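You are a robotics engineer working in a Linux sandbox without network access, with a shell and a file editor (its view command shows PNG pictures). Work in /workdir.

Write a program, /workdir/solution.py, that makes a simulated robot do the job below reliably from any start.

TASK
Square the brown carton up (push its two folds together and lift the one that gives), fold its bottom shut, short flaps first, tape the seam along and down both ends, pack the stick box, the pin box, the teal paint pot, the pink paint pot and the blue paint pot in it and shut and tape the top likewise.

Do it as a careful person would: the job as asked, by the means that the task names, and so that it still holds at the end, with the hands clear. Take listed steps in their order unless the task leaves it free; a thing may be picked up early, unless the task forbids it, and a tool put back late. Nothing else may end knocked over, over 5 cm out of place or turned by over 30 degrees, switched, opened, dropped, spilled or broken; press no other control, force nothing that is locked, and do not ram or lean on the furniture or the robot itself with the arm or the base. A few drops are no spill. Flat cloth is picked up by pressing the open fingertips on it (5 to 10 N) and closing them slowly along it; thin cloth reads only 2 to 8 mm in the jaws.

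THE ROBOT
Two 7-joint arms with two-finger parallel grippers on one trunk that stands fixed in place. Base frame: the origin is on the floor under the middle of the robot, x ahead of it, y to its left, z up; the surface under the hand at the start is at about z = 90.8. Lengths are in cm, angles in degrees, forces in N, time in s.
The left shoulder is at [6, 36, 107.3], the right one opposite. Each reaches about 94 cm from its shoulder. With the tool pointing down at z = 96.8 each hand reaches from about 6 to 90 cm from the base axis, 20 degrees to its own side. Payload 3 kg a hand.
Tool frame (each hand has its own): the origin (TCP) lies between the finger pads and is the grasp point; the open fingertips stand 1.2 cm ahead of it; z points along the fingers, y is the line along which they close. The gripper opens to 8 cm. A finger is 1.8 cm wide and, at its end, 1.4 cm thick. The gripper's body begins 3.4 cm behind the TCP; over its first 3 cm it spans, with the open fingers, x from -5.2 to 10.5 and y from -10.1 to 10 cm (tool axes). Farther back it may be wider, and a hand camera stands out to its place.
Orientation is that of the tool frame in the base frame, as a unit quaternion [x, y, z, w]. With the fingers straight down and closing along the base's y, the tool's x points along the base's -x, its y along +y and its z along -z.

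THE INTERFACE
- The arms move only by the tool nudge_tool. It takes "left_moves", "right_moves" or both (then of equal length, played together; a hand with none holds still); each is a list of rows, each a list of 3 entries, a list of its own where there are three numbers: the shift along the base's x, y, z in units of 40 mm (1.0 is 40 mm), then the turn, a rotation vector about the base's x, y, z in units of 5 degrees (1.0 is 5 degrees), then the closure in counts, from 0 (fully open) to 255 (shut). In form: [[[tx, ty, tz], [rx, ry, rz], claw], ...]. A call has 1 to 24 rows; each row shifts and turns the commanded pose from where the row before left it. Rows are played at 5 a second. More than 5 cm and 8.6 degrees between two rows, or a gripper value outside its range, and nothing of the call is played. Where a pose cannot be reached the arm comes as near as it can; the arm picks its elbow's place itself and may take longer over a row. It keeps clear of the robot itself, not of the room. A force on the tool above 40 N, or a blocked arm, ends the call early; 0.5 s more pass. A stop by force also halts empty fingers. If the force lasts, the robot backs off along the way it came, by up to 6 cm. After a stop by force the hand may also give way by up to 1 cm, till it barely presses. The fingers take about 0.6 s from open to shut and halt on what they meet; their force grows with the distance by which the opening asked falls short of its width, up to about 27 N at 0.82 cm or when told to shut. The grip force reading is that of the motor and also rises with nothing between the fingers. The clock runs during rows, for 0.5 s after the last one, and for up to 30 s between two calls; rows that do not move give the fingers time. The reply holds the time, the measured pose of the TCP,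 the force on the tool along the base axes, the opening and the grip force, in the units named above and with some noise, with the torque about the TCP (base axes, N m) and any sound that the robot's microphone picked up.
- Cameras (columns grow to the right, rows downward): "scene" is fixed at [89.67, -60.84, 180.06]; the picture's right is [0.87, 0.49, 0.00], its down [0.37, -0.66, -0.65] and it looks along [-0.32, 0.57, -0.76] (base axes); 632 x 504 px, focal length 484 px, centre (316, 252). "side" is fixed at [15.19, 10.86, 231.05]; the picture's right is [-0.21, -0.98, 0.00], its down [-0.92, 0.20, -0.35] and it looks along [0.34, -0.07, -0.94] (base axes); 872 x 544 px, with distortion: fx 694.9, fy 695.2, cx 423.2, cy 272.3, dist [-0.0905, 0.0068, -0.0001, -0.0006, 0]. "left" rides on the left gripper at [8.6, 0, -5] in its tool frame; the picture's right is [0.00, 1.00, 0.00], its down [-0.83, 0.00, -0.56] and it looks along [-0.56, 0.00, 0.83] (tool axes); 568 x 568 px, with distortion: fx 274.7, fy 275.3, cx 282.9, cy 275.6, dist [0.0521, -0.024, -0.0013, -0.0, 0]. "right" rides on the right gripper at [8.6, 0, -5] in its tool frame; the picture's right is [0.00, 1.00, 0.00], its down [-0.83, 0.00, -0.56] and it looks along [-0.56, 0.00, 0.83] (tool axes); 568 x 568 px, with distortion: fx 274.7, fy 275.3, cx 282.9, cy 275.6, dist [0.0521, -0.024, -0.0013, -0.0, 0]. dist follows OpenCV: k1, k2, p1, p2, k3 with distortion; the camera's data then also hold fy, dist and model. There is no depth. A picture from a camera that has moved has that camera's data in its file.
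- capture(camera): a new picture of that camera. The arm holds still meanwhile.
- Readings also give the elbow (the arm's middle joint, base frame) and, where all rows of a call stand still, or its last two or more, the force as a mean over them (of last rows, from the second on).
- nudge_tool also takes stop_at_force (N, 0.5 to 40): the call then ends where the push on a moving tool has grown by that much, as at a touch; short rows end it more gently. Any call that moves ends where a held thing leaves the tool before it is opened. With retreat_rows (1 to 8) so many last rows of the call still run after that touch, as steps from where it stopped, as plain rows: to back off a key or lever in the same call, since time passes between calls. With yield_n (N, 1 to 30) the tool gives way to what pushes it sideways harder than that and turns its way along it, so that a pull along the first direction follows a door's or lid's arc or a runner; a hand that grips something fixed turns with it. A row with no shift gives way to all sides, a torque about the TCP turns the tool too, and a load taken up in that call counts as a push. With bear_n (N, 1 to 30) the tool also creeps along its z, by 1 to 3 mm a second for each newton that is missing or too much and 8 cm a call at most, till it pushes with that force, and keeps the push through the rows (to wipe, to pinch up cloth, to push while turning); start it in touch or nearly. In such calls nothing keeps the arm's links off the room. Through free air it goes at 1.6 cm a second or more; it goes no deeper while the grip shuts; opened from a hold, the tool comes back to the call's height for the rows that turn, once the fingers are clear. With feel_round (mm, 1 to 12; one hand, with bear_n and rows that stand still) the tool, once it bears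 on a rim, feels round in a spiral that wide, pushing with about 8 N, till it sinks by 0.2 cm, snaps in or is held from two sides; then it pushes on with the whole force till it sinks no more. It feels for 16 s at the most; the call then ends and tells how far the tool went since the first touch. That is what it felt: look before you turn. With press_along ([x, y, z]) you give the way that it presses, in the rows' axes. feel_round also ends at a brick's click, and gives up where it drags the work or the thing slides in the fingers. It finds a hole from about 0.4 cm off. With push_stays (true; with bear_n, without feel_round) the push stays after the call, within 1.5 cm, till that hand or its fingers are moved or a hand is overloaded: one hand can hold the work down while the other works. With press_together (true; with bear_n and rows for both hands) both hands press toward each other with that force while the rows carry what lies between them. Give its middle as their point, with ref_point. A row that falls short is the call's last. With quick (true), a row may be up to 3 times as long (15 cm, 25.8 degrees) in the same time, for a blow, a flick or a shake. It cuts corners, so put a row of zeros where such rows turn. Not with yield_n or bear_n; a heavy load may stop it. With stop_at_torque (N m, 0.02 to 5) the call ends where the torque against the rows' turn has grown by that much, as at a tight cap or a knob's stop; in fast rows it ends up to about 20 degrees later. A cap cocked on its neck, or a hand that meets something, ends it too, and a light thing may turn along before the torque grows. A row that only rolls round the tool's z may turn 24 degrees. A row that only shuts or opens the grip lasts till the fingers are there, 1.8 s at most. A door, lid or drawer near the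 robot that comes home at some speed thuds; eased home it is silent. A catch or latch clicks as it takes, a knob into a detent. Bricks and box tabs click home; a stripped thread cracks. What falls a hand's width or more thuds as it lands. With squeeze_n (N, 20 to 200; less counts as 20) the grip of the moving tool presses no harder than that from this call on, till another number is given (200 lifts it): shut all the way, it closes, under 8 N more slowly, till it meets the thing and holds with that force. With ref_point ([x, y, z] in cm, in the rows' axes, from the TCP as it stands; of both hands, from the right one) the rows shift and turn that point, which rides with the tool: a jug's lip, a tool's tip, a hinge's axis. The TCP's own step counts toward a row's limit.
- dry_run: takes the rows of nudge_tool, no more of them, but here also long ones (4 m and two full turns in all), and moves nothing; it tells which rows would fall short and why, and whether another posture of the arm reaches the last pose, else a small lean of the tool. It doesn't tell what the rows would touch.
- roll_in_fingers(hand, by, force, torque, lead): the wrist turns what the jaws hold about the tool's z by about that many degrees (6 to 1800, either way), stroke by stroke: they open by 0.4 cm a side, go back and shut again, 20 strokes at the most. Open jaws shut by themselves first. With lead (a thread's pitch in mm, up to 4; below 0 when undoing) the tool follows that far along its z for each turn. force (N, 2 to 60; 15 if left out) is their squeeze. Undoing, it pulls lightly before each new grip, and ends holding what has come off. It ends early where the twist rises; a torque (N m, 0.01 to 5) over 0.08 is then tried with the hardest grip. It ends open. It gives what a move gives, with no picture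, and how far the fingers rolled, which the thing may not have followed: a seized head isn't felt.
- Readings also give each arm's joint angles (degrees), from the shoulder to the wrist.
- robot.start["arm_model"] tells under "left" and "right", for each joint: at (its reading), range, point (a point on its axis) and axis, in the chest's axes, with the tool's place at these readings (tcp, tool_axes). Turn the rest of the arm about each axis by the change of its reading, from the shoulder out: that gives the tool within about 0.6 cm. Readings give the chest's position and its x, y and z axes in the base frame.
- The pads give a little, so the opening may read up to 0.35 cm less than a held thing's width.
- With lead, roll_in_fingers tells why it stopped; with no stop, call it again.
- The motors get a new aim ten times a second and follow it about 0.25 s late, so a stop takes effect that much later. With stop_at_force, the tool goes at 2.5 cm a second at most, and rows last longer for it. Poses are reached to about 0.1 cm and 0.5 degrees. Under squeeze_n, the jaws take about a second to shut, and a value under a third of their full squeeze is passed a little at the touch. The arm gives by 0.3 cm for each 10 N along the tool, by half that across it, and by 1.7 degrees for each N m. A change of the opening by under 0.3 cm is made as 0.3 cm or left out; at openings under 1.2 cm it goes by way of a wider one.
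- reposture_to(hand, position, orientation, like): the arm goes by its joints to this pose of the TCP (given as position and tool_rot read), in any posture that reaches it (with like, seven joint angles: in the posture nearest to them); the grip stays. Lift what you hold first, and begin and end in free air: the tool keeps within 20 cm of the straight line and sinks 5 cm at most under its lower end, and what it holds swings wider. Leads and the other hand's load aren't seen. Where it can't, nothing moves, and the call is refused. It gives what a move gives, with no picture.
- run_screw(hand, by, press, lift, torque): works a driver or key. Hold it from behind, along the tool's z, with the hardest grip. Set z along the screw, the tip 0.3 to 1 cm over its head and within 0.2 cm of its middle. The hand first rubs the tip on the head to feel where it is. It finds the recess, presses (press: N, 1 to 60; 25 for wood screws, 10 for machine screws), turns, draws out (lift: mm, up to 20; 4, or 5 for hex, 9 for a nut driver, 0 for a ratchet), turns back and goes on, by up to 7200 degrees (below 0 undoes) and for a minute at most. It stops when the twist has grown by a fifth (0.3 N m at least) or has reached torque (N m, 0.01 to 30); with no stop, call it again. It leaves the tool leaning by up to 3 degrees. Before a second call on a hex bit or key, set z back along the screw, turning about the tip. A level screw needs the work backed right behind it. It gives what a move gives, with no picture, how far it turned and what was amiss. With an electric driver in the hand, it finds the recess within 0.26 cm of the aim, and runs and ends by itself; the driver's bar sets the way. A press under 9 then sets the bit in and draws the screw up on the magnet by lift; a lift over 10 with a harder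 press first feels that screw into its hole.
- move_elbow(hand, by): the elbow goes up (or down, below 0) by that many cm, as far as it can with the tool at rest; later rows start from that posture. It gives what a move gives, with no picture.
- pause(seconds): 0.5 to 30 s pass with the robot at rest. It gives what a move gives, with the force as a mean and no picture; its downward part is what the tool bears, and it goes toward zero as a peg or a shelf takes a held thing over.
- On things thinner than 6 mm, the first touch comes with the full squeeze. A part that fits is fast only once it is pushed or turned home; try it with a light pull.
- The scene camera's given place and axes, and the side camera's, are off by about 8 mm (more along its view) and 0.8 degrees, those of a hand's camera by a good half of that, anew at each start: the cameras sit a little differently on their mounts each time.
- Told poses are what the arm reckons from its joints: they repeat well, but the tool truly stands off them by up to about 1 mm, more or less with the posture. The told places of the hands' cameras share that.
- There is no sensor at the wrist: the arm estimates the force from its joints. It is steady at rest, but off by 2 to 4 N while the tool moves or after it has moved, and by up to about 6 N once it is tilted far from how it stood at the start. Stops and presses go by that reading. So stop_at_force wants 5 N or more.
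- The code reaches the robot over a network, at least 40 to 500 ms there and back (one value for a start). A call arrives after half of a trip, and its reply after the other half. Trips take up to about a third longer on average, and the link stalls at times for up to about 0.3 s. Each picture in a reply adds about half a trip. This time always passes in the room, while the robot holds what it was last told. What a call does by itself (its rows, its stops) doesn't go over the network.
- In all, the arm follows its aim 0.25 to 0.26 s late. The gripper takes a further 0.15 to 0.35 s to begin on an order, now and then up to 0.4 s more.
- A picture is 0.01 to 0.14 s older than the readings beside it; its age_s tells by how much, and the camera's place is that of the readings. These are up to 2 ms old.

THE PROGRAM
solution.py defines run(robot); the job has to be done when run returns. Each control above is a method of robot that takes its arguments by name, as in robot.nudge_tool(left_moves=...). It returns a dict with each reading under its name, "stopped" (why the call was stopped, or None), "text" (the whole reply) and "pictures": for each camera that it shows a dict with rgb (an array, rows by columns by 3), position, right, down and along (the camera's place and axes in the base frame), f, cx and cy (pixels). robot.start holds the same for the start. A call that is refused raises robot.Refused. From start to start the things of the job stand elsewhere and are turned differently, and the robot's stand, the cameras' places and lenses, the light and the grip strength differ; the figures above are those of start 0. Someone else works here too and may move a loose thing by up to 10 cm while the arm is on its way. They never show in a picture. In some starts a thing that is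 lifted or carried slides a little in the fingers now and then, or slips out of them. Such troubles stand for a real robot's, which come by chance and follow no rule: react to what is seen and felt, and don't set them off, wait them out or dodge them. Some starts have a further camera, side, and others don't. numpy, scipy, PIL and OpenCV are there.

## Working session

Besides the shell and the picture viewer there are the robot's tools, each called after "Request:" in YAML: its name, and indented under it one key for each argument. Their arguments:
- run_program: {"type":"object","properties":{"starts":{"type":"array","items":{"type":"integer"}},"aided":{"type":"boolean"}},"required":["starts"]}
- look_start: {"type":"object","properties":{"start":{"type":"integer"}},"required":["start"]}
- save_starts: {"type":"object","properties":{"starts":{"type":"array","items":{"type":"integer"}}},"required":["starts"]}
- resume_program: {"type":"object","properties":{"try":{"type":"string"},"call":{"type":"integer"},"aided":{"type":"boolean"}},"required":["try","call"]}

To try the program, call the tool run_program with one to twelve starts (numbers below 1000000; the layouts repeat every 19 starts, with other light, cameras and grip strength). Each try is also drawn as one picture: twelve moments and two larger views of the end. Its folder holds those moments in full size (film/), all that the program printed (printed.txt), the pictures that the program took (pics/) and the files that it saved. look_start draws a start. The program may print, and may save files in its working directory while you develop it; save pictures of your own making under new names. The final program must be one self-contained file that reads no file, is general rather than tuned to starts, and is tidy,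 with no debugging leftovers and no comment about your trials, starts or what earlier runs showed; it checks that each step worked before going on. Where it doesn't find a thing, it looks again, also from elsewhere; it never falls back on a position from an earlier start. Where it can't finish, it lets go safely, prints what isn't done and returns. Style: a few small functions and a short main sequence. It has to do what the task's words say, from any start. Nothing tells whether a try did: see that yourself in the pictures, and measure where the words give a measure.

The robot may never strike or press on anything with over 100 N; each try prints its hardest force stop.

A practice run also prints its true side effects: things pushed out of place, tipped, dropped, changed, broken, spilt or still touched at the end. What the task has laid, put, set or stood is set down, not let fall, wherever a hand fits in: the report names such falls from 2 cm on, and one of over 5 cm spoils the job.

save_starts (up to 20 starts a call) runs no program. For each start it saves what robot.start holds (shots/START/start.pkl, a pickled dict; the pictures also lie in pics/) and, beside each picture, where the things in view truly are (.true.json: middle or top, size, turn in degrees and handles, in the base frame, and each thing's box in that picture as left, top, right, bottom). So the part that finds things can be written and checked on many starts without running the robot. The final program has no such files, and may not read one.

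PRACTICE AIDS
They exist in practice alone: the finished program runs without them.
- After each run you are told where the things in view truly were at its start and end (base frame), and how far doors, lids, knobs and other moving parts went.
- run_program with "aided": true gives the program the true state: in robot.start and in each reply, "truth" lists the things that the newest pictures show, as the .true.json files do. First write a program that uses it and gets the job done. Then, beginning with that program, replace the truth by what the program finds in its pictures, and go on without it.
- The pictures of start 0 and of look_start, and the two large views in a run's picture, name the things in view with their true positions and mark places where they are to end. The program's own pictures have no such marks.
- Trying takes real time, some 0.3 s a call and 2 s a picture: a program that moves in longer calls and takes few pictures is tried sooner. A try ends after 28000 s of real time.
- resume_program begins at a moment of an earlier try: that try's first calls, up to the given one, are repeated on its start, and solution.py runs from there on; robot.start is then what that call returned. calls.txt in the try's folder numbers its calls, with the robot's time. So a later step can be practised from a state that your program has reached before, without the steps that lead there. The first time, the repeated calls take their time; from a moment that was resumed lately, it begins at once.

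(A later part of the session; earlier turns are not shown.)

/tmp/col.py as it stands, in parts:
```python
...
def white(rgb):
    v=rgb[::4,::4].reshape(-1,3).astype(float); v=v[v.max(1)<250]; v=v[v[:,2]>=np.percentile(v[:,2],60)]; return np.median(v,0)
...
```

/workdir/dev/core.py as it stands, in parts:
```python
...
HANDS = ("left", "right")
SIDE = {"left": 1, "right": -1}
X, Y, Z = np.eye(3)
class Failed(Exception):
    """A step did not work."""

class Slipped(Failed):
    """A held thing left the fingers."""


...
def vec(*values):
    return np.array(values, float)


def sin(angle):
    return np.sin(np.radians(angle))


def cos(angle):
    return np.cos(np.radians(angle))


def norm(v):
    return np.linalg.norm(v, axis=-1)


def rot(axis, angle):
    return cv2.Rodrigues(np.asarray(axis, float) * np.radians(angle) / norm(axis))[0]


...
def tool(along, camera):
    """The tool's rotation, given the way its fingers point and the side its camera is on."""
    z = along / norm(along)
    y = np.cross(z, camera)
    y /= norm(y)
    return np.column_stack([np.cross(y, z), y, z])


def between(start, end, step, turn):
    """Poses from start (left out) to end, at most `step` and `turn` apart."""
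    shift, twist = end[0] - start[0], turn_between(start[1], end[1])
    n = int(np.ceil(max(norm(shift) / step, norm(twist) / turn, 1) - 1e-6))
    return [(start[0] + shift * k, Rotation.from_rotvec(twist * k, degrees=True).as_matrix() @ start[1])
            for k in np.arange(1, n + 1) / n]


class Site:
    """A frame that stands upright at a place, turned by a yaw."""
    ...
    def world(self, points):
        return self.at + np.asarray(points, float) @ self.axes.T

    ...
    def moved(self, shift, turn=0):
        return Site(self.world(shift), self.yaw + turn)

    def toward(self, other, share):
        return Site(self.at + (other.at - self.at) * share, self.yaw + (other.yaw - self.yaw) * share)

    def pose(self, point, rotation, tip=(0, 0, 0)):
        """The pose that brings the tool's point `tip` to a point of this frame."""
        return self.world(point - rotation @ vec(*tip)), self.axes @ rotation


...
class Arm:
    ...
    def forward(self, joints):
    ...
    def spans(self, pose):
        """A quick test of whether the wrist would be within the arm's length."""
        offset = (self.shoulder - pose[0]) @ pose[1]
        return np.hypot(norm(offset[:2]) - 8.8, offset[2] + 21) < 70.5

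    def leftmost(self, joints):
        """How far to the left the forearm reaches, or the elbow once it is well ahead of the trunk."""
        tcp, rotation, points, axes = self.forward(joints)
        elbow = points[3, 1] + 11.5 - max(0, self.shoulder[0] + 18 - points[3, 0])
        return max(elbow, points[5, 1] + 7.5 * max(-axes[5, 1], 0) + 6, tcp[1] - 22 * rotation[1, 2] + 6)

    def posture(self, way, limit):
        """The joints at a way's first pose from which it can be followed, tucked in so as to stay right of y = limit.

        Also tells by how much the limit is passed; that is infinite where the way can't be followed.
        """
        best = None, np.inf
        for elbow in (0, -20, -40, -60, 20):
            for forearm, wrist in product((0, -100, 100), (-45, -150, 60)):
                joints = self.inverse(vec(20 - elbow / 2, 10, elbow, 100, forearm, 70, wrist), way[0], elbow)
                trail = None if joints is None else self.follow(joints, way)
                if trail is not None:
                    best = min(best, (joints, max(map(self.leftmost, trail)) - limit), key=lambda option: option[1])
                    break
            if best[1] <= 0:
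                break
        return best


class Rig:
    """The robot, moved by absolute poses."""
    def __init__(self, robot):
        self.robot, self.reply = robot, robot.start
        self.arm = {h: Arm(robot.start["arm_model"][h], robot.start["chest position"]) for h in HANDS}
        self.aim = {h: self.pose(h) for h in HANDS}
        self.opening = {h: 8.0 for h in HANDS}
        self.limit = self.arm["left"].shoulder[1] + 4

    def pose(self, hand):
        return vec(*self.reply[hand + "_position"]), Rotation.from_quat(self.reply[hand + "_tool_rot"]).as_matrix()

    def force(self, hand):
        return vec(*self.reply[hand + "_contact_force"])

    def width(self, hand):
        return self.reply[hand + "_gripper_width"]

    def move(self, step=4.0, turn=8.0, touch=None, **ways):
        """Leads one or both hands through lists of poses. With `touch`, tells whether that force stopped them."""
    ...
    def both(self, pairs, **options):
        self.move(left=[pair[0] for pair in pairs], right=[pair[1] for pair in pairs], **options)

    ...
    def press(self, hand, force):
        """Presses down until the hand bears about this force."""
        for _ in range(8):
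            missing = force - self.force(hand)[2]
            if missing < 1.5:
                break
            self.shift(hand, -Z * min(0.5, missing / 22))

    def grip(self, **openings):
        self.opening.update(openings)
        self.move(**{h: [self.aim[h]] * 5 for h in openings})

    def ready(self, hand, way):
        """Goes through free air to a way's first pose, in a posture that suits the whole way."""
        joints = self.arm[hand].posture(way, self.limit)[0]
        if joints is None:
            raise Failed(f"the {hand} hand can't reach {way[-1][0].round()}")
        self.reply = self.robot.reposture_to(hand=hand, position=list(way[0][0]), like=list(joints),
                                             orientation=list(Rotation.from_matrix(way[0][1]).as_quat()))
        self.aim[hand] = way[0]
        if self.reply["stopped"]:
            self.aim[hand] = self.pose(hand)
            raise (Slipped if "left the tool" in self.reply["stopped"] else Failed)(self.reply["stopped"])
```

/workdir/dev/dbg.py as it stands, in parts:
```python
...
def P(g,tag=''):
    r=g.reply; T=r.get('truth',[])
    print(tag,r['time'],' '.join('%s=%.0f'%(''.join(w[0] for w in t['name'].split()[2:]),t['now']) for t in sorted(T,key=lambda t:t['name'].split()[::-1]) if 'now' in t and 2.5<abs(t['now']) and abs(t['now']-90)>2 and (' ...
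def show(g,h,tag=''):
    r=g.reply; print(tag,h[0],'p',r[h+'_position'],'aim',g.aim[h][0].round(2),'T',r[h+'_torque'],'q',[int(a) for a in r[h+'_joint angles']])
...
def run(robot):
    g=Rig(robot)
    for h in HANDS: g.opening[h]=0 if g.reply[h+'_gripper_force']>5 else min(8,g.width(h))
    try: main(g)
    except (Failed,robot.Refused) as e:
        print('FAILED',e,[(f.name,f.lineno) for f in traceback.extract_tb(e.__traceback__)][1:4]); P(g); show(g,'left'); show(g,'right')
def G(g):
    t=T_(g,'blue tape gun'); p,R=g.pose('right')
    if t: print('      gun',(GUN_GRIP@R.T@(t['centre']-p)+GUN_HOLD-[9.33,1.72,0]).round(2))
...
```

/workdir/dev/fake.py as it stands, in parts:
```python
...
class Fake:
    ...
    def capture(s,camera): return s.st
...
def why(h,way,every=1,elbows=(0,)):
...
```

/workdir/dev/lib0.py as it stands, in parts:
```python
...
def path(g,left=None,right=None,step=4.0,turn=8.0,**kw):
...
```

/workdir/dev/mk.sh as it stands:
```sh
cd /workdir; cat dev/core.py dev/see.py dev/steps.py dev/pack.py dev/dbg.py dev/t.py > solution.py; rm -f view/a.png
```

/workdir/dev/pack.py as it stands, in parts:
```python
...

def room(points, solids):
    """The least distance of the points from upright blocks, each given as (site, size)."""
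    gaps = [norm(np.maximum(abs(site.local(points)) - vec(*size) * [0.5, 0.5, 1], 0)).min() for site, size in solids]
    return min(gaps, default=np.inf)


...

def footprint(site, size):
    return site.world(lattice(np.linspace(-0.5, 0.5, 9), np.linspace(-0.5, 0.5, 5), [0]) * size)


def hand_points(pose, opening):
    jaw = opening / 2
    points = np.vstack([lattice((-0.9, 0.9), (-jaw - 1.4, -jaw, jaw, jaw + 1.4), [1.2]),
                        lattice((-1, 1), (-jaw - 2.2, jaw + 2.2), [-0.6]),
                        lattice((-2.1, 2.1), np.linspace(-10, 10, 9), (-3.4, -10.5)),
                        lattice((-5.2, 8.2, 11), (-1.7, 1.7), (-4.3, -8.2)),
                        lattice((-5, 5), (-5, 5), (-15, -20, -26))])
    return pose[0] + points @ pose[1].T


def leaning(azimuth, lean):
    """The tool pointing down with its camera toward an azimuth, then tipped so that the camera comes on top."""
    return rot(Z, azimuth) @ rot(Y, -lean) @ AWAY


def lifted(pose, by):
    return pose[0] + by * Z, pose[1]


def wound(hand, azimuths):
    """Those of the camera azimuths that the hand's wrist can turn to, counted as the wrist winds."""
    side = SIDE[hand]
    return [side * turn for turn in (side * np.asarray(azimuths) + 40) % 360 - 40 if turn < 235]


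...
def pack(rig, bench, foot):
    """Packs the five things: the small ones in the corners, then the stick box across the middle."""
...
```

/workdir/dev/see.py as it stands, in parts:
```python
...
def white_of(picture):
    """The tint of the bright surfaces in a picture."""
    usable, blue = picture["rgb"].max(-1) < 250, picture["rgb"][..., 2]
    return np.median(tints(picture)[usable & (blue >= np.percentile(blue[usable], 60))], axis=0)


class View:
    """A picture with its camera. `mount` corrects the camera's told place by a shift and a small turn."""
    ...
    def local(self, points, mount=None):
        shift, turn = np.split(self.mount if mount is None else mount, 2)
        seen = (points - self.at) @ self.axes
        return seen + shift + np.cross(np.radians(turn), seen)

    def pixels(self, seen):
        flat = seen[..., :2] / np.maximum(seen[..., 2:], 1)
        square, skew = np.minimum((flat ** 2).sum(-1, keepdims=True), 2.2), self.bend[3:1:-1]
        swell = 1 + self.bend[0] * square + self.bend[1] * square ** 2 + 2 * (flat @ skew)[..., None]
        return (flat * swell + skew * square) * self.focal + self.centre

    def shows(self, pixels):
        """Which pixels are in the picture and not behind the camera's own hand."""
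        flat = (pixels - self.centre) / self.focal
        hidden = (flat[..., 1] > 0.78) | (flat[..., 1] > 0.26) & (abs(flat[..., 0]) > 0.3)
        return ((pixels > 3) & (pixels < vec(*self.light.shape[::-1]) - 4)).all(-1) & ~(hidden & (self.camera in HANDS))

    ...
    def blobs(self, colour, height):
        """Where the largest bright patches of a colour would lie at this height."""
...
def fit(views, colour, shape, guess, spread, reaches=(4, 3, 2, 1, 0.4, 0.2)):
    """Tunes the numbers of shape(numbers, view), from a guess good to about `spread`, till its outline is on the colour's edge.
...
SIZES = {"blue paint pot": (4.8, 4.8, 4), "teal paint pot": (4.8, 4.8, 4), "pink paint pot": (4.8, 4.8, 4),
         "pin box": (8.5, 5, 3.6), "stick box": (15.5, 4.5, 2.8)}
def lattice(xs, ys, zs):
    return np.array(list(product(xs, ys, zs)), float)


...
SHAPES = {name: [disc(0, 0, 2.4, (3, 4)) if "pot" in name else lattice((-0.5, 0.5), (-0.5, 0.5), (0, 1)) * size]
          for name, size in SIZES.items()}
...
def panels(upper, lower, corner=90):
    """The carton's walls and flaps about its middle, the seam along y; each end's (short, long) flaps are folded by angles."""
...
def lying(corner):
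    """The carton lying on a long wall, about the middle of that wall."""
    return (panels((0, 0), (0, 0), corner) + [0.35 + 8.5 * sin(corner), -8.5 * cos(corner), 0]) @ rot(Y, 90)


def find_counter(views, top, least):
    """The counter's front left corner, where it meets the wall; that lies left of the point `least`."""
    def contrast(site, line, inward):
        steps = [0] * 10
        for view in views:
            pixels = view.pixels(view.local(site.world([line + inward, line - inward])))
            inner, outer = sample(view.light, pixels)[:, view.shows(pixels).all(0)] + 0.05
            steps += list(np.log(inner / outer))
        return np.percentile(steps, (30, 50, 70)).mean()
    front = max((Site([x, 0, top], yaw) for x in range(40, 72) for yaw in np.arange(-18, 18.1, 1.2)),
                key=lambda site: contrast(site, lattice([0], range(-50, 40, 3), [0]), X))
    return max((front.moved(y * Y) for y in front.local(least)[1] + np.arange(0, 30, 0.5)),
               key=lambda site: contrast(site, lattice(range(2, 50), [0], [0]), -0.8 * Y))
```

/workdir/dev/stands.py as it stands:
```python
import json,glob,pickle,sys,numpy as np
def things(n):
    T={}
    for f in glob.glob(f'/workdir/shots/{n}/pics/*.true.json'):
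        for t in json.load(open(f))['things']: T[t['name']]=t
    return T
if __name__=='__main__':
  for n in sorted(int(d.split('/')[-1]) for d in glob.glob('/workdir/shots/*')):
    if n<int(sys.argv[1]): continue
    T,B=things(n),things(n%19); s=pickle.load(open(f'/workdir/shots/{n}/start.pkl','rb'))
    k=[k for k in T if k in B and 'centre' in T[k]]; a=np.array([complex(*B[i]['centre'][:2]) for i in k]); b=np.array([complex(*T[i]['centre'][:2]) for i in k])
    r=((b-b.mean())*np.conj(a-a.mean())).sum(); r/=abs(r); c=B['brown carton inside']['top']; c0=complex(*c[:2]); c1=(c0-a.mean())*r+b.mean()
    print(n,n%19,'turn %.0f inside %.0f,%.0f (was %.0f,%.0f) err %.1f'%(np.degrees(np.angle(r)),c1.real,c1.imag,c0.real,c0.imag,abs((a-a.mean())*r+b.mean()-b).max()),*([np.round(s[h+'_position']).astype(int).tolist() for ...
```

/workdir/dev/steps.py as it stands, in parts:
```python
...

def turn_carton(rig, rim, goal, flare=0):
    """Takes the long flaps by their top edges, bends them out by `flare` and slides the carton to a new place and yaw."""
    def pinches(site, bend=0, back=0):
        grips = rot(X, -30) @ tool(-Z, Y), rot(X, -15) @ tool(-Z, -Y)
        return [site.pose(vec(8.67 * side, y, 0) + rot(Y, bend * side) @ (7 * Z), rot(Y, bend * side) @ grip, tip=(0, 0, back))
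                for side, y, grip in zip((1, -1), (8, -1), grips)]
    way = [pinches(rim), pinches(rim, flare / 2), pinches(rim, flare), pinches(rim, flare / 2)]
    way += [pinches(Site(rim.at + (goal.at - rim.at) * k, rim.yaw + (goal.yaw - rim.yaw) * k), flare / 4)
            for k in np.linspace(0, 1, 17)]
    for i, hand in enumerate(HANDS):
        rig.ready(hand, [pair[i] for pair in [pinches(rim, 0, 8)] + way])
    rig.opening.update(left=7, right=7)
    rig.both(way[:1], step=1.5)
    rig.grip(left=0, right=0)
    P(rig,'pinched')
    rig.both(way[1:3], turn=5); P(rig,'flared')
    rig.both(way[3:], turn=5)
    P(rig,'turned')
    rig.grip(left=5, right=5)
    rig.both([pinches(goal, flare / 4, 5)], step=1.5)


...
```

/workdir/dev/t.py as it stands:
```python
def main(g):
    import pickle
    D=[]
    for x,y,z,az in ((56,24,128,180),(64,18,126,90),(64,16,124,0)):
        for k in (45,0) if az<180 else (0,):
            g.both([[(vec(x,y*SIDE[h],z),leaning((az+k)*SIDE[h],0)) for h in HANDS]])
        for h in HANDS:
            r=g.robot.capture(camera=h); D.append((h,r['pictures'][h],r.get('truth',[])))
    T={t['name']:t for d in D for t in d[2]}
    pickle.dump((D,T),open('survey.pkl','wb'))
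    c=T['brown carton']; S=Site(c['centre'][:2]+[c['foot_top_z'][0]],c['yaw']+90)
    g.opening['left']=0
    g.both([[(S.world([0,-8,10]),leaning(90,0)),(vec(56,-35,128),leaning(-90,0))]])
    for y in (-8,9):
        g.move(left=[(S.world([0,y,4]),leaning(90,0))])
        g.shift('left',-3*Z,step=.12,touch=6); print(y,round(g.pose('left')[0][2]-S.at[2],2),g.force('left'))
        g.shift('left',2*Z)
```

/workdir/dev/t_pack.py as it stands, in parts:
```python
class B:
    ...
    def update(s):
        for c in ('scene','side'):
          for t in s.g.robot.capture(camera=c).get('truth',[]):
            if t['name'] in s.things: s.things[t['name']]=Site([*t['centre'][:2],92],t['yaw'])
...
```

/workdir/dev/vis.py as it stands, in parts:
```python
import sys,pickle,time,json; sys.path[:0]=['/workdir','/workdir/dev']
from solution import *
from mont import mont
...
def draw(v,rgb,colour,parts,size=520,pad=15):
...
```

```bash
cd /workdir && cp -r dev dev_ctx4 && python3 - <<'E'
s=open('dev/core.py').read()
a=s.index('    def leftmost'); b=s.index('        best = None, np.inf')
s=s[:a]+'''    def leftmost(self, joints, counter):
        """How far the forearm, or the elbow once it is well ahead of the trunk, reaches past the counter's left end."""
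        tcp, rotation, points, axes = self.forward(joints)
        elbow = counter.local(points[3])
        forearm = counter.local([points[5], points[5] - 7.5 * axes[5], tcp - 22 * rotation[:, 2]])
        return max(elbow[1] + 11.5 + min(0, elbow[0] + 30), forearm[:, 1].max() + 6)

    def posture(self, way, counter):
        """The joints at a way's first pose from which it can be followed, tucked in so as to stay off the wall.

        Also tells how far the arm then reaches past the counter's end; that is infinite where the way can't be followed.
        """
'''+s[b:]
s=s.replace('''                    best = min(best, (joints, max(map(self.leftmost, trail)) - limit), key=lambda option: option[1])
''','''                    sway = max(self.leftmost(step, counter) for step in trail)
                    best = min(best, (joints, sway), key=lambda option: option[1])
''').replace("if best[1] <= 0:","if best[1] < -2:")
s=s.replace('''        self.limit = self.arm["left"].shoulder[1] + 4
''','''        self.counter = None
''').replace("posture(way, self.limit)","posture(way, self.counter)")
s=s.replace('''    def ready(self''','''    def can_follow(self, hand, way):
        return all(map(self.arm[hand].spans, way)) and self.arm[hand].posture(way, self.counter)[1] < -0.5

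    def ready(self''')
open('dev/core.py','w').write(s)
s=open('dev/see.py').read()
s=s.replace("(30, 50, 70)","(35, 55, 75)")
s=s.replace('''

def find_counter''','''

SHAPES["carton"] = lying(2)
BLOCKS = {name: [((0, 0, 0), size)] for name, size in SIZES.items()}
BLOCKS["tape gun"] = [((1, 0, 0), (13.5, 2.4, 4.5)), ((13, 2.7, 0), (9.5, 10.4, 5.8)), ((21, -2, 0), (8, 5.5, 5.6))]
BLOCKS["carton"] = [((0, -8.5, 0), (27.2, 41, 1.3))]


# ---------------------------------------------------------------- the bench

def find_counter''')
s+='''

class Bench:
    """What the cameras have shown of the things on the counter."""

    def __init__(self, rig):
        self.rig, self.top, self.things, self.fixed = rig, rig.arm["left"].shoulder[2] - 16, {}, []
        self.white, self.mount = {}, {camera: np.zeros(6) for camera in rig.reply["pictures"]}

    def view(self, camera):
        picture = self.rig.robot.capture(camera=camera)["pictures"][camera]
        return View(camera, picture, self.white.setdefault(camera, white_of(picture)), self.mount[camera])

    def solids(self, *but):
        return self.fixed + [(site.moved(at), size) for name, site in self.things.items() if name not in but
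                             for at, size in BLOCKS[name]]

    def find(self, name, views):
        """Notes where a thing lies, and tells whether the views show it."""
        parts, corners = SHAPES[name], np.concatenate(SHAPES[name])
        middle = (corners.min(0) + corners.max(0)) / 2
        seeds, points = [self.things[name]] if name in self.things else [], []
        for point in (point for view in views for point in view.blobs(name, self.top + middle[2])):
            if norm(point[:2]) < 125 and all(norm(point - other) > 2.5 for other in points):
                points.append(point)
                seeds += [Site(point, yaw).moved(-middle) for yaw in ([0] if "pot" in name else (0, 30, -30, 60, -60, 90))]
        best = None, 0.55
        for seed in seeds:
            def shape(numbers, view):
                return [view.local(Site([*numbers[:2], self.top], numbers[2]).world(part)) for part in parts]
            showing = [view for view in views if view.shows(view.pixels(view.local(seed.world(middle))))]
            if showing and best[1] < 0.72:
                best = max(best, fit(showing, name, shape, vec(*seed.at[:2], seed.yaw), vec(8, 8, 40)), key=lambda f: f[1])
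        if best[0] is not None:
            self.things[name] = Site([*best[0][:2], self.top], best[0][2])
        V(self,name,best)
        return best[0] is not None

    def calibrate(self, views, doubt):
        """Finds how the hands' cameras sit from views of the flat carton, and the counter's height if that is in doubt."""
        def shape(numbers, view):
            mount = numbers[4:].reshape(2, 6)[HANDS.index(view.camera)]
            return view.local(Site(numbers[:3], numbers[3]).world(SHAPES["carton"]), mount)
        flat = self.things["carton"]
        numbers, _ = fit(views, "carton", shape, np.r_[flat.at[:2], self.top, flat.yaw, np.zeros(12)],
                         vec(5, 5, doubt, 10, *[0.4, 0.4, 0.6, 0.4, 0.4, 0.4] * 2))
        self.top = numbers[2]
        self.mount["left"][:], self.mount["right"][:] = numbers[4:].reshape(2, 6)
'''
open('dev/see.py','w').write(s)
E
cat > dev/erect.py <<'E'


# ---------------------------------------------------------------- erecting

AWAY = tool(-Z, X)


def squaring_way(flat, fold=-26.8, height=0.8):
    """Both hands' poses as they push the folds together and the right one rises; they drift right to let the left one tip."""
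    def pair(angle, tilt=15):
        drift, lean = np.interp(angle, (25, 47, 85), (0, 10, 11)), np.clip(angle - 45, 5, 32)
        closing = 17 * (cos(2) - cos(angle)) - np.interp(angle, (15, 50), (0, 0.7))
        return (flat.pose(vec(0, 12.7 - drift, 1.8 * sin(lean) + 0.3 * (angle > 45) - 0.08),
                          rot(X, -lean) @ tool(-Z, Y), tip=(-0.9, 0, 1.23)),
                flat.pose(vec(0, fold + closing - drift, height + 17 * (sin(angle) - sin(2))),
                          rot(X, tilt) @ tool(-Z, -X), tip=(0, -4, 1.23)))
    return [pair(angle) for angle in (2, *range(5, 86, 5))] + [pair(85, tilt) for tilt in (11, 7, 3, -1)]


def flap_pinches(site, pitch=0, lift=0, shear=0, back=0):
    """Both hands' poses on the short bottom flaps of the open tube, which is pitched up from lying and sheared."""
    middle = (13.55 * sin(pitch) + 8.85 * cos(pitch) + lift) * Z
    return [site.pose(middle + rot(Y, pitch) @ [-11 - back, side * (12 * cos(shear) + 0.2), 1.15 + side * 12 * sin(shear)],
                      rot(Y, pitch) @ tool(X, Z)) for side in (1, -1)]


def standing_way(tube, foot, shear=45):
    """Both hands' poses as they come to the flaps, turn the tube bottom up, bend it past square and stand it."""
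    way = [flap_pinches(tube, 0, 14, back=8), flap_pinches(tube, back=6), flap_pinches(tube), flap_pinches(tube, 0, 7)]
    way += [flap_pinches(tube.toward(foot.moved(-2 * X), k), 60 * k, 7) for k in np.arange(1, 7) / 6]
    way += [flap_pinches(foot.moved(-2 * X), 60, 7, shear * (1 - abs(k))) for k in np.linspace(-0.8, 1, 10)]
    return way + [flap_pinches(foot, 89, 1), flap_pinches(foot, 89, -0.2)]
E
sed -i 's#dev/see.py dev/steps.py#dev/see.py dev/erect.py dev/steps.py#' dev/mk.sh; sh dev/mk.sh
cat > /tmp/f1.py <<'E'
import sys; sys.path[:0]=['/workdir/dev','/workdir']
from fake import Fake
from solution import *
g=Rig(Fake())
for yaw in (-28,0,18):
  print('yaw',yaw,'y:',*range(-12,25,6))
  for x in range(82,57,-4):
    s=''
    for y in range(-12,25,6):
        f=Site([x,y,91.5],yaw); g.counter=Site([x-18,max(42,y+47),91.5],0)
        for W in (squaring_way(f)[::3],standing_way(f.moved(-10.5*Y),Site([67,np.clip(y-8,-4,4),91.5],0))):
            for i,h in enumerate(HANDS): s+='.' if g.can_follow(h,[p[i] for p in W]) else h[0]
        s+=' '
    print(x,s)
E
time python3 /tmp/f1.py
```

```text
yaw -28 y: -12 -6 0 6 12 18 24
82 l.l. l.l. l.l. l.l. l.l. lrl. lrl. 
78 l.l. l.l. l.l. l.l. l.l. l.l. lrl. 
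74 l.l. l.l. ..l. ..l. ..l. ..l. ..l. 
70 l.l. ..l. ..l. ..l. ..l. ..l. ..l. 
66 ..lr ..l. ..l. ..l. ..l. ..l. ..l. 
62 ..lr ..l. ..l. ..l. ..l. ..l. ..l. 
58 ..lr ..l. ..l. ..l. ..l. ..l. ..l. 
yaw 0 y: -12 -6 0 6 12 18 24
82 lr.r lr.r lr.. lr.. .r.. .r.. .rl. 
78 l..r l..r .... .r.. .r.. .r.. .rl. 
74 l..r ...r .... .... .... .r.. .rl. 
70 ...r ...r .... .... .... .... .rl. 
66 ...r ...r .... .... .... .... ..l. 
62 ..lr ..lr ...r .... .... .... ..l. 
58 ..lr ..lr ...r ...r .... ..l. ..l. 
yaw 18 y: -12 -6 0 6 12 18 24
82 lr.r lr.r lr.r .r.r .r.r .r.r .r.r 
78 lr.r .r.r .r.r .r.r .r.r .r.r .r.r 
74 .r.r .r.r .r.r .r.r .r.r .r.r .r.r 
70 ...r ...r ...r ...r .r.r .r.r .r.. 
66 ...r ...r ...r ...r ...r ...r .r.. 
62 ..lr ..lr ...r ...r ...r ...r .... 
58 ..lr ..lr ...r ...r ...r .... ..l. 
real	1m0.556s
user	1m0.578s
sys	0m0.084s
```

```bash
cd /workdir
cat > /tmp/f2.py <<'E'
import sys; sys.path[:0]=['/workdir/dev','/workdir']
from fake import Fake,why
from solution import *
g=Rig(Fake()); print(g.arm['left'].low,g.arm['left'].high)
for i,(x,y,yaw) in ((0,(70,6,-28)),(1,(70,6,18)),(1,(70,-6,0))):
    f=Site([x,y,91.5],yaw); W=standing_way(f.moved(-10.5*Y),Site([67,np.clip(y-8,-4,4),91.5],0)); print(HANDS[i],x,y,yaw)
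    why(HANDS[i],[p[i] for p in W],3,(0,-30))
E
python3 /tmp/f2.py
```

```text
[-160.  -95. -160.   28. -160.  -29. -205.] [160.  95. 160. 170. 160. 175. 115.]
left 70 6 -28
right 70 6 18
right 70 -6 0
seed 0 0 -45 [  11  -36    0  158 -160   34  -16]
   fails at 1 [  11  -36    0  158 -160   34  -16]
seed -30 0 -45 [  40  -41  -30  160 -155   41  -38]
   fails at 1 [  40  -41  -30  160 -155   41  -38]
```

```bash
cd /workdir && cat >> dev/dbg.py <<'E'
def V(b,name,best): pass
E
sh dev/mk.sh
cat > dev/mkdb.py <<'E'
import sys; sys.path[:0]=['/workdir/dev']
from vis import *
from stands import things
from fake import Fake
DB={}
for n in [*range(19),25,34,50,64]:
    g=Rig(Fake(n=n)); b=Bench(g); T=things(n); b.top=min(t['foot_top_z'][0] for t in T.values() if 'foot_top_z' in t)
    Vs=[View(c,p,white_of(p),np.zeros(6)) for c,p in g.reply['pictures'].items()]; s=''; t0=time.time()
    for name in SHAPES:
        ok=b.find(name,Vs) or any(b.find(name,[v]) for v in Vs)
        t=T.get({'tape gun':'blue tape gun','carton':'brown carton'}.get(name,name))
        if t:
            S=Site([*(t['handles'][0] if 'gun' in name else t['centre'])[:2],b.top],t['yaw']+90*(name=='carton'))
            s+=' %.1f'%norm(S.at-b.things[name].at) if ok else ' --'; b.things[name]=S
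        else: s+=' ok' if ok else ' MISSING'
    L=max((b.things[k].at for k in SIZES),key=lambda c:c[1]); C=find_counter(Vs,b.top,L+3*Y); DB[n]={k:(v.at,v.yaw) for k,v in {**b.things,'counter':C}.items()}
    r=-1
    if 'tape gun' in b.things:
        f=b.things['carton']; r=room(hand_points(squaring_way(f,-30.5)[0][1],8),b.solids('carton',*SIZES))
    print(n,s,C.at[:2],round(C.yaw,1),'gunroom %.1f'%r,b.things['tape gun'].at[:2].round() if r>=0 else '','%.0fs'%(time.time()-t0))
pickle.dump(DB,open('/workdir/dev/db.pkl','wb'))
E
python3 dev/mkdb.py
```

```text
0  0.2 1.5 1.9 3.3 136.2 ok 1.3 [47.02 47.4 ] 4.8 gunroom 0.0 [ 71. -42.] 9s
1  0.4 0.4 0.3 0.4 0.2 ok 0.7 [48.6  66.75] 1.2 gunroom 2.0 [ 68. -27.] 2s
2  1.7 1.7 1.9 1.5 1.6 1.7 1.6 [51.81 43.25] -2.4 gunroom 5.7 [ 66. -50.] 11s
3  0.3 3.7 0.4 0.3 0.3 ok 0.2 [61.4  41.88] -6.0 gunroom 6.8 [ 69. -52.] 9s
4  1.2 2.9 2.7 0.5 0.7 ok 1.3 [49.  47.9] 1.2 gunroom 2.5 [ 68. -44.] 10s
5  0.8 2.2 2.2 2.6 125.4 1.5 ok [42.37 53.59] 6.0 gunroom 12.5 [ 69. -37.] 10s
6  0.8 1.0 2.3 0.4 105.7 1.5 0.2 [54.8 42.9] -2.4 gunroom 1.3 [ 68. -51.] 9s
7  2.7 2.0 2.1 2.3 1.8 ok 1.9 [52.88 50.6 ] 2.4 gunroom 1.2 [ 72. -41.] 10s
8  0.5 0.4 0.3 0.2 113.1 ok 0.5 [50.5  55.66] 3.6 gunroom 1.8 [ 73. -35.] 7s
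9  65.7 2.3 0.9 3.0 2.7 1.5 0.6 [51.92 64.81] 3.6 gunroom 0.0 [ 75. -26.] 9s
10  93.7 3.1 2.9 3.3 2.7 ok 1.9 [48.75 59.49] 6.0 gunroom 2.6 [ 76. -32.] 9s
11  98.9 2.2 0.3 0.5 0.2 ok 0.3 [49.75 51.64] 3.6 gunroom 2.6 [ 73. -40.] 9s
12  0.5 0.4 0.8 0.6 1.3 0.3 0.4 [51.41 57.58] -2.4 gunroom 0.0 [ 66. -36.] 10s
13  1.1 1.8 0.3 0.7 0.3 ok 0.5 [44.58 50.79] 7.2 gunroom 6.6 [ 73. -38.] 11s
14  2.0 3.4 3.0 2.4 84.8 1.8 2.1 [49.81 56.82] 1.2 gunroom 0.0 [ 69. -37.] 12s
15  0.5 0.9 0.3 0.5 1.1 MISSING 0.5 [47.  56.9] -0.0 gunroom -1.0  10s
16  0.7 1.1 0.4 1.3 1.5 ok 0.7 [57.51 42.94] -6.0 gunroom 4.0 [ 65. -52.] 10s
17  1.0 1.5 1.4 0.6 123.0 ok 1.0 [50.25 54.74] 6.0 gunroom 6.6 [ 77. -39.] 12s
18  1.8 1.3 1.5 1.9 0.6 ok 1.6 [48.94 48.32] 4.8 gunroom 2.4 [ 72. -43.] 11sTraceback (most recent call last):
  File "/workdir/dev/mkdb.py", line 7, in <module>
    g=Rig(Fake(n=n)); b=Bench(g); T=things(n); b.top=min(t['foot_top_z'][0] for t in T.values() if 'foot_top_z' in t)
          ~~~~^^^^^
  File "/workdir/dev/fake.py", line 8, in __init__
    st=pickle.load(open(f'/workdir/shots/{n}/start.pkl','rb')); s.st=st
                   ~~~~^^^^^^^^^^^^^^^^^^^^^^^^^^^^^^^^^^^^^^
FileNotFoundError: [Errno 2] No such file or directory: '/workdir/shots/25/start.pkl'
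```

```bash
cd /workdir && python3 - <<'E'
s=open('dev/see.py').read()
s=s.replace('''        self.white, self.mount = {}, {camera: np.zeros(6) for camera in rig.reply["pictures"]}
''','''        self.white, self.mount = {}, {camera: np.zeros(6) for camera in rig.reply["pictures"]}
        self.station, self.foot, self.upright, self.corner, self.flaps = None, None, False, 90, (0, 0)
''')
s=s.replace("if norm(point[:2]) < 125 and all","if 35 < point[0] < 112 and abs(point[1]) < 75 and all")
s+='''
    def rim(self):
        """The standing carton's frame at the height where its upper long flaps begin."""
        return self.foot.moved((10.5 if self.upright else 18.6) * Z)

    def find_carton(self, foot, flaps):
        """Notes where the carton stands, how square it is and how its upper flaps are folded, given what is expected."""
        def shape(numbers, view):
            middle = Site([*numbers[:2], self.rim().at[2] - 5.05], numbers[2])
            return view.local(middle.world(panels(numbers[4:], [90 * self.upright] * 2, numbers[3])))
        self.foot, views, best = foot, [self.view(hand) for hand in HANDS], (None, 0.42)
        for shift in lattice((0, -7, 7), (0, -7, 7), (0, -20, 20)):
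            if best[1] < 0.6:
                guess = np.r_[shift + [*foot.at[:2], foot.yaw], 90, flaps]
                best = max(best, fit(views, "carton", shape, guess, vec(8, 8, 20, 4, 12, 12)), key=lambda f: f[1])
        if best[0] is None:
            raise Failed("the carton doesn't stand as it should")
        self.foot, self.corner, self.flaps = Site([*best[0][:2], self.top], best[0][2]), best[0][3], best[0][4:]
        V(self,'standing',best)

    def confirm(self, name, hands):
        """Looks at a thing again just before it is touched."""
        before, views = self.things[name], [self.view(hand) for hand in hands]
        if not self.find(name, views):
            raise Moved(f"the {name} isn't where it was")
        now = self.things[name]
        if norm(now.at - before.at) > 1.5 or "pot" not in name and abs(now.yaw - before.yaw) > 6:
            raise Moved(f"the {name} has been moved")
        return now


def rest(rig, bench, *hands):
    """Lifts the hands out of the way, to where their cameras see the carton."""
    for hand in hands or HANDS:
        place = bench.station.at + [-7, 18 * SIDE[hand], 38]
        rig.opening[hand] = 8
        rig.shift(hand, Z / 4)
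        rig.ready(hand, [(place, leaning(135 * SIDE[hand], -12))])


def look_round(rig, bench, lookouts):
    views = []
    for x, y, z, azimuth, lean in lookouts:
        rig.both([[(vec(x, y * SIDE[hand], bench.top + z), leaning(azimuth * SIDE[hand], lean)) for hand in HANDS]] * 3)
        views += [bench.view(hand) for hand in HANDS]
    return views


def find_all(rig, bench, names, views):
    """Finds the named things, with further looks from other places for those that the views don't show."""
    for lookout in ((62, 20, 36, 200, -12), (64, 24, 32, 170, -22), (58, 16, 38, 150, -12), None):
        names = [name for name in names if not bench.find(name, views)]
        if not names:
            return
        views = look_round(rig, bench, [lookout]) if lookout else []
    raise Failed("can't see the " + ", the ".join(names))


def feel_counter(rig, bench):
    """The counter's height, by a touch of the right hand on a bare spot between the things."""
    flat = bench.things["carton"]
    spots = [spot for spot in flat.world(lattice(range(-18, 13, 3), range(-38, 24, 3), [0]))
             if rig.counter.local(spot)[0] > 3 and rig.arm["right"].spans((spot + 18 * Z, AWAY))]
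    poses = [(spot + 1.23 * Z, leaning(azimuth, 0)) for spot in spots for azimuth in (-90, -135, -180)]
    pose = max(poses, key=lambda pose: room(hand_points(pose, 0), bench.solids()) - abs(pose[0][1] + 20) / 15)
    rig.opening["right"] = 0
    rig.move(right=[lifted(pose, 14), lifted(pose, 1.8)], step=3)
    rig.shift("right", -3.6 * Z, step=0.1, touch=6)
    height = rig.pose("right")[0][2] - 1.23
    P(rig,'felt %.2f (%.2f) at %s'%(height,bench.top,pose[0].round()))
    rig.move(right=[lifted(pose, 16)], step=3)
    if abs(height - bench.top) > 1.2:
        raise Failed("the counter isn't felt where it is seen")
    return height


def survey(rig, bench):
    """Finds the counter and all that is on it, and picks the station where the carton is to stand."""
    views = look_round(rig, bench, [(56, 24, 37, 180, -10), (64, 18, 35, 90, 0), (64, 16, 33, 5, 0), (56, 22, 37, 150, 0)])
    find_all(rig, bench, ["carton"], views[:4])
    bench.calibrate(views, 3)
    find_all(rig, bench, SHAPES, views)
    rig.counter = find_counter(views, bench.top, max((site.at for site in bench.things.values()), key=Y.dot) + 3 * Y)
    bench.top = feel_counter(rig, bench)
    bench.calibrate(views, 0.02)
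    for name in SHAPES:
        bench.things[name].at[2] = bench.top
        bench.find(name, views)
    middle = rig.counter.local(bench.things["carton"].world(-8.5 * Y))[1]
    ground = rig.counter.local(np.concatenate([footprint(*solid) for solid in bench.solids("tape gun")]))
    free_depth = max(38, ground[abs(ground[:, 1] - middle) < 24, 0].max() + 4)
    bench.fixed = [(rig.counter.moved([free_depth + 15, middle, 0]), (30, 48, 20))]  # the instruction card
    y = np.clip(bench.things["tape gun"].at[1] + 34, -4, 4)
    edge = rig.counter.world((y - rig.counter.at[1]) * Y)[0]
    bench.station = Site([np.clip(edge + 14, 66, 69), y, bench.top], 0)
'''
s=s.replace('''

# ---------------------------------------------------------------- the bench
''','''

def footprint(site, size):
    return site.world(lattice(*(np.linspace(-side / 2, side / 2, int(side / 2) + 2) for side in size[:2]), [0]))


def room(points, solids):
    """The least distance of the points from upright blocks, each given as (site, size)."""
    gaps = [norm(np.maximum(abs(site.local(points)) - vec(*size) * [0.5, 0.5, 1], 0)).min() for site, size in solids]
    return min(gaps, default=np.inf)


HAND_BODY = np.vstack([lattice((-2.1, 2.1), np.linspace(-10, 10, 9), (-3.4, -10.5)),
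                       lattice((-5.2, 8.2, 11), (-1.7, 1.7), (-4.3, -8.2)), lattice((-5, 5), (-5, 5), (-15, -20, -26))])


def hand_points(pose, opening):
    jaw = opening / 2
    points = np.vstack([lattice((-0.9, 0.9), (-jaw - 1.4, -jaw, jaw, jaw + 1.4), [1.2]),
                        lattice((-1, 1), (-jaw - 2.2, jaw + 2.2), [-0.6]), HAND_BODY])
    return pose[0] + points @ pose[1].T


# ---------------------------------------------------------------- the bench
''')
open('dev/see.py','w').write(s)
s=open('dev/core.py').read()
s=s.replace('''class Slipped(Failed):
    """A held thing left the fingers."""
''','''class Moved(Failed):
    """A thing has been moved, or has left the fingers."""
''').replace("Slipped","Moved")
s=s.replace('''def between(''','''def leaning(azimuth, lean):
    """The tool pointing down with its camera toward an azimuth, then tipped so that the camera comes on top."""
    return rot(Z, azimuth) @ rot(Y, -lean) @ tool(-Z, X)


def lifted(pose, by):
    return pose[0] + by * Z, pose[1]


def between(''')
s=s.replace('''    def ready(self, hand, way):''','''    def ready_both(self, pairs):
        for i, hand in enumerate(HANDS):
            self.ready(hand, [pair[i] for pair in pairs])

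    def pinch(self, *hands):
        """Shuts the hands on card."""
        self.grip(**dict.fromkeys(hands, 0))
        if not all(0.15 < self.width(hand) < 0.6 for hand in hands):
            raise Failed("a flap isn't in the fingers")

    def ready(self, hand, way):''')
open('dev/core.py','w').write(s)
E
cat > dev/erect.py <<'E'


# ---------------------------------------------------------------- erecting

AWAY = leaning(0, 0)


def tube_site(flat):
    """Where the opened carton is to lie so that both hands can take its flaps."""
    x, y, z = flat.world(-9.5 * Y)
    return Site([np.clip(x, 68, 72), np.clip(y, -9, 6), z], np.clip(y / 2, -4, 3))


def squaring_way(flat, fold=-30.2, height=0.8):
    """Both hands' poses as the right one lifts its fold toward the left one, while they slide the carton to the tube's site."""
    def pair(angle, tilt=15):
        site = flat.toward(tube_site(flat).moved(0.6 * Y), np.interp(angle, (20, 47), (0, 1)))
        lean, closing = np.clip(angle - 45, 5, 32), 17 * (cos(2) - cos(angle)) - np.interp(angle, (15, 50), (0, 0.7))
        return (site.pose(vec(-2, 12.7, 1.8 * sin(lean) + 0.3 * (angle > 20) - 0.08),
                          rot(X, -lean) @ tool(-Z, Y), tip=(-0.9, 0, 1.23)),
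                site.pose(vec(-2, fold + closing, height + 17 * (sin(angle) - sin(2))),
                          rot(X, tilt) @ tool(-Z, -X), tip=(0, -4, 1.23)))
    return [pair(angle) for angle in (2, *range(5, 86, 5))] + [pair(85, tilt) for tilt in (7, -1)]


def flap_pinches(site, pitch=0, lift=0, shear=0, back=0):
    """Both hands' poses on the short bottom flaps of the open tube, which is pitched up from lying and sheared."""
    middle = (13.55 * sin(pitch) + 8.85 * cos(pitch) + lift) * Z
    return [site.pose(middle + rot(Y, pitch) @ [-11 - back, side * (12 * cos(shear) + 0.2), 1.15 + side * 12 * sin(shear)],
                      rot(Y, pitch) @ tool(X, Z)) for side in (1, -1)]


def standing_way(tube, foot):
    """Both hands' poses as they come to the flaps, turn the tube bottom up, bend it past square and stand it."""
    way = [flap_pinches(tube, 0, 11, back=8), flap_pinches(tube, back=6), flap_pinches(tube), flap_pinches(tube, 0, 7)]
    way += [flap_pinches(tube.toward(foot.moved(-3 * X), k), 60 * k, 7) for k in np.arange(1, 7) / 6]
    way += [flap_pinches(foot.moved(-3 * X), 60, 7, 47 * (1 - abs(k))) for k in np.linspace(-0.8, 1, 10)]
    return way + [flap_pinches(foot, 89, 1), flap_pinches(foot, 89, -0.2)]


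def square_up(rig, bench, height):
    """Pushes the folds together and lifts the right one; the right hand ends holding the open tube down."""
    def squeeze():
        return (rig.force("left") - rig.force("right")) @ flat.axes[:, 1]
    way = squaring_way(bench.things["carton"])
    rig.ready_both([[lifted(pose, 15) for pose in way[0]], *way[::2]])
    flat = bench.confirm("carton", HANDS)
    start = squaring_way(flat, height=height)[0]
    rig.opening.update(left=0, right=8)
    rig.both([[lifted(pose, 1) for pose in start]], step=1.5)
    rig.both([start, squaring_way(flat, -28, height)[0]], step=0.3)
    for fold in np.arange(-27.6, -25.5, 0.2):
        way = squaring_way(flat, fold, height)
        rig.both(way[:1])
        if squeeze() > 23:
            break
    P(rig,'pushed %.1f'%fold)
    rig.both(way[1:5], step=0.6)
    P(rig,'20')
    if squeeze() < 9:
        raise Failed("the carton's fold didn't rise")
    rig.both(way[5:10], step=0.6, turn=2)
    P(rig,'45')
    rig.both(way[10:], step=0.6, turn=2)
    rig.press("right", 9)
    P(rig,'square')


def stand_up(rig, bench):
    """Takes the open tube by its short bottom flaps and stands it bottom up at the station."""
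    tube = tube_site(bench.things["carton"])
    rig.move(left=[(rig.aim["left"][0] + shift, rig.aim["left"][1]) for shift in ([0, 2.5, 5], [-8, 6, 22])], step=2)
    rig.opening["left"] = 6.5
    rig.ready("left", [pair[0] for pair in standing_way(tube, bench.station)])
    numbers, share = fit([bench.view("left")], "carton",
                         lambda numbers, view: view.local(Site([*numbers[:2], bench.top], numbers[2]).world(lying(numbers[3]))),
                         vec(*tube.at[:2], tube.yaw, 90), vec(3, 3, 6, 6))
    P(rig,f'tube {numbers.round(1)} {share:.2f} {tube.at}')
    if share < 0.4 or abs(numbers[3] - 90) > 12:
        raise Failed("the carton didn't open")
    tube = Site([*numbers[:2], bench.top], numbers[2]).moved(-10 * cos(numbers[3]) * Y)
    way = standing_way(tube, bench.station)
    rig.move(left=[pair[0] for pair in way[1:3]], step=2)
    rig.pinch("left")
    rig.move(right=[(rig.aim["right"][0] + shift, rig.aim["right"][1]) for shift in ([0, -1, 3], [-7, -7, 8])], step=2)
    rig.opening["right"] = 6.5
    rig.ready("right", [pair[1] for pair in way])
    rig.move(right=[pair[1] for pair in way[1:3]], step=2)
    rig.pinch("right")
    P(rig,'pinched')
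    rig.both(way[3:-1], step=1.5, turn=5)
    rig.both(way[-1:], step=0.3)
    rig.grip(left=6, right=6)
    rig.both([flap_pinches(bench.station, 89, back=6), flap_pinches(bench.station, 75, back=12)], step=2)
    del bench.things["carton"]
    rest(rig, bench)
    bench.find_carton(bench.station, (0, 0))


# ---------------------------------------------------------------- folding

def fold_short_flaps(rig, bench):
    """Bends both short flaps far in at once, so that they stay down."""
    def tips(y, z):
        return [bench.rim().pose(vec(0, side * y, z - 0.35), rot(X, -15 * side) @ AWAY, tip=(0, 4.7 * side, 0.5))
                for side in (1, -1)]

    def on_flaps(angle):
        radius = np.interp(angle, (30, 70), (6, 4))
        return tips(12 - radius * sin(angle) + 1.2 * cos(angle), radius * cos(angle) + 1.2 * sin(angle))
    way = [on_flaps(angle) for angle in range(0, 136, 15)]
    rig.ready_both([tips(17, 16), tips(15, 6), *way])
    rig.both([tips(15, 6)], step=2)
    rig.both(way, step=0.6)
    P(rig,'creased')
    rig.both([*way[:3:-1], tips(15, 11), tips(17, 16)], step=1)
    rest(rig, bench)
    bench.find_carton(bench.foot, (68, bench.flaps[1]))
    if bench.flaps[0] < 45:
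        raise Failed("the short flaps don't stay down")
E
python3 - <<'E'
s=open('/workdir/dev/steps.py').read()
s=s[s.index('\n\ndef turn_carton'):]
open('/workdir/dev/steps.py','w').write(s)
s=open('/workdir/dev/pack.py').read()
a=s.index('def room('); b=s.index('def wound(')
s=s[:a]+s[b:]
a=s.index('SIZES = '); b=s.index('LANE =')
s=s[:a]+s[b:]
open('/workdir/dev/pack.py','w').write(s)
s=open('/workdir/dev/dbg.py').read()
s=s.replace("def V(b,name,best): pass\n",'''QUIET=[0]
def V(b,name,best):
    if QUIET[0] and best[0] is not None: return
    T={t['name']:t for t in getattr(b.rig.robot,'seen',[])}; e=''
    if name=='standing':
        t=T.get('brown carton')
        if t: e='true %s %s %s'%((vec(*t['centre'][:2])+8.67*min((s*vec(-sin(t['yaw']),cos(t['yaw'])) for s in(1,-1)),key=lambda d:norm(t['centre'][:2]+8.67*d-best[0][:2]))).round(1),t['yaw']+90,T.get('brown carton right wall',{}).get('now'))
    else:
        t=T.get({'tape gun':'blue tape gun','carton':'brown carton'}.get(name,name))
        if t and best[0] is not None: e='err %s'%(best[0][:2]-(t['handles'][0] if 'gun' in name else t['centre'])[:2]).round(2)
    print('  see',name,None if best[0] is None else best[0].round(1),'%.2f'%best[1],e)
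class Spy:
    def __init__(s,r): s.r=r; s.seen=[]
    def __getattr__(s,k): return getattr(s.r,k)
    def capture(s,**k):
        r=s.r.capture(**k); s.seen=s.seen[-200:]+list(r.get('truth',[])); return r
import pickle,os
def SAVE(b,tag):
    print('== saved',tag,b.rig.reply['time']); f=lambda v:('S',v.at,v.yaw) if isinstance(v,Site) else {k:f(x) for k,x in v.items()} if isinstance(v,dict) else [f(x) for x in v] if isinstance(v,(list,tuple)) else v
    pickle.dump(f({**{k:v for k,v in vars(b).items() if k!='rig'},'counter':b.rig.counter}),open(tag+'.pkl','wb'))
def LOAD(g):
    f=lambda v:Site(*v[1:]) if isinstance(v,tuple) else {k:f(x) for k,x in v.items()} if isinstance(v,dict) else [f(x) for x in v] if isinstance(v,list) else v
    b=Bench.__new__(Bench); vars(b).update(f(pickle.loads(STATE))); b.rig=g; g.counter=b.counter; return b
''').replace("g=Rig(robot)","np.set_printoptions(suppress=True); g=Rig(Spy(robot))")
open('/workdir/dev/dbg.py','w').write(s)
E
cat > dev/mk.sh <<'E'
cd /workdir; cat dev/core.py dev/see.py dev/erect.py dev/steps.py dev/pack.py dev/dbg.py dev/t.py > solution.py; rm -f view/a.png
[ -n "$1" ] && python3 -c "print('STATE=%r'%open('$1','rb').read())" >> solution.py; true
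E
cat > dev/t.py <<'E'
def main(g):
    b=Bench(g); QUIET[0]=1; survey(g,b); QUIET[0]=0
    print({k:(*v.at[:2].round(1),round(v.yaw)) for k,v in b.things.items()}.values().__repr__().replace('np.float64',''),g.counter.at,b.station.at)
    rest(g,b); SAVE(b,'surveyed')
    square_up(g,b,.8); stand_up(g,b); SAVE(b,'stood')
    fold_short_flaps(g,b); SAVE(b,'creased')
E
sh dev/mk.sh; sed -i 's/25,34,50,64/44,50,64/; s/^DB={}/DB={}; QUIET[0]=1/' dev/mkdb.py; python3 -c "import solution"; (python3 dev/mkdb.py > /tmp/db.txt 2>&1 &)
```

```text
(no output)
```

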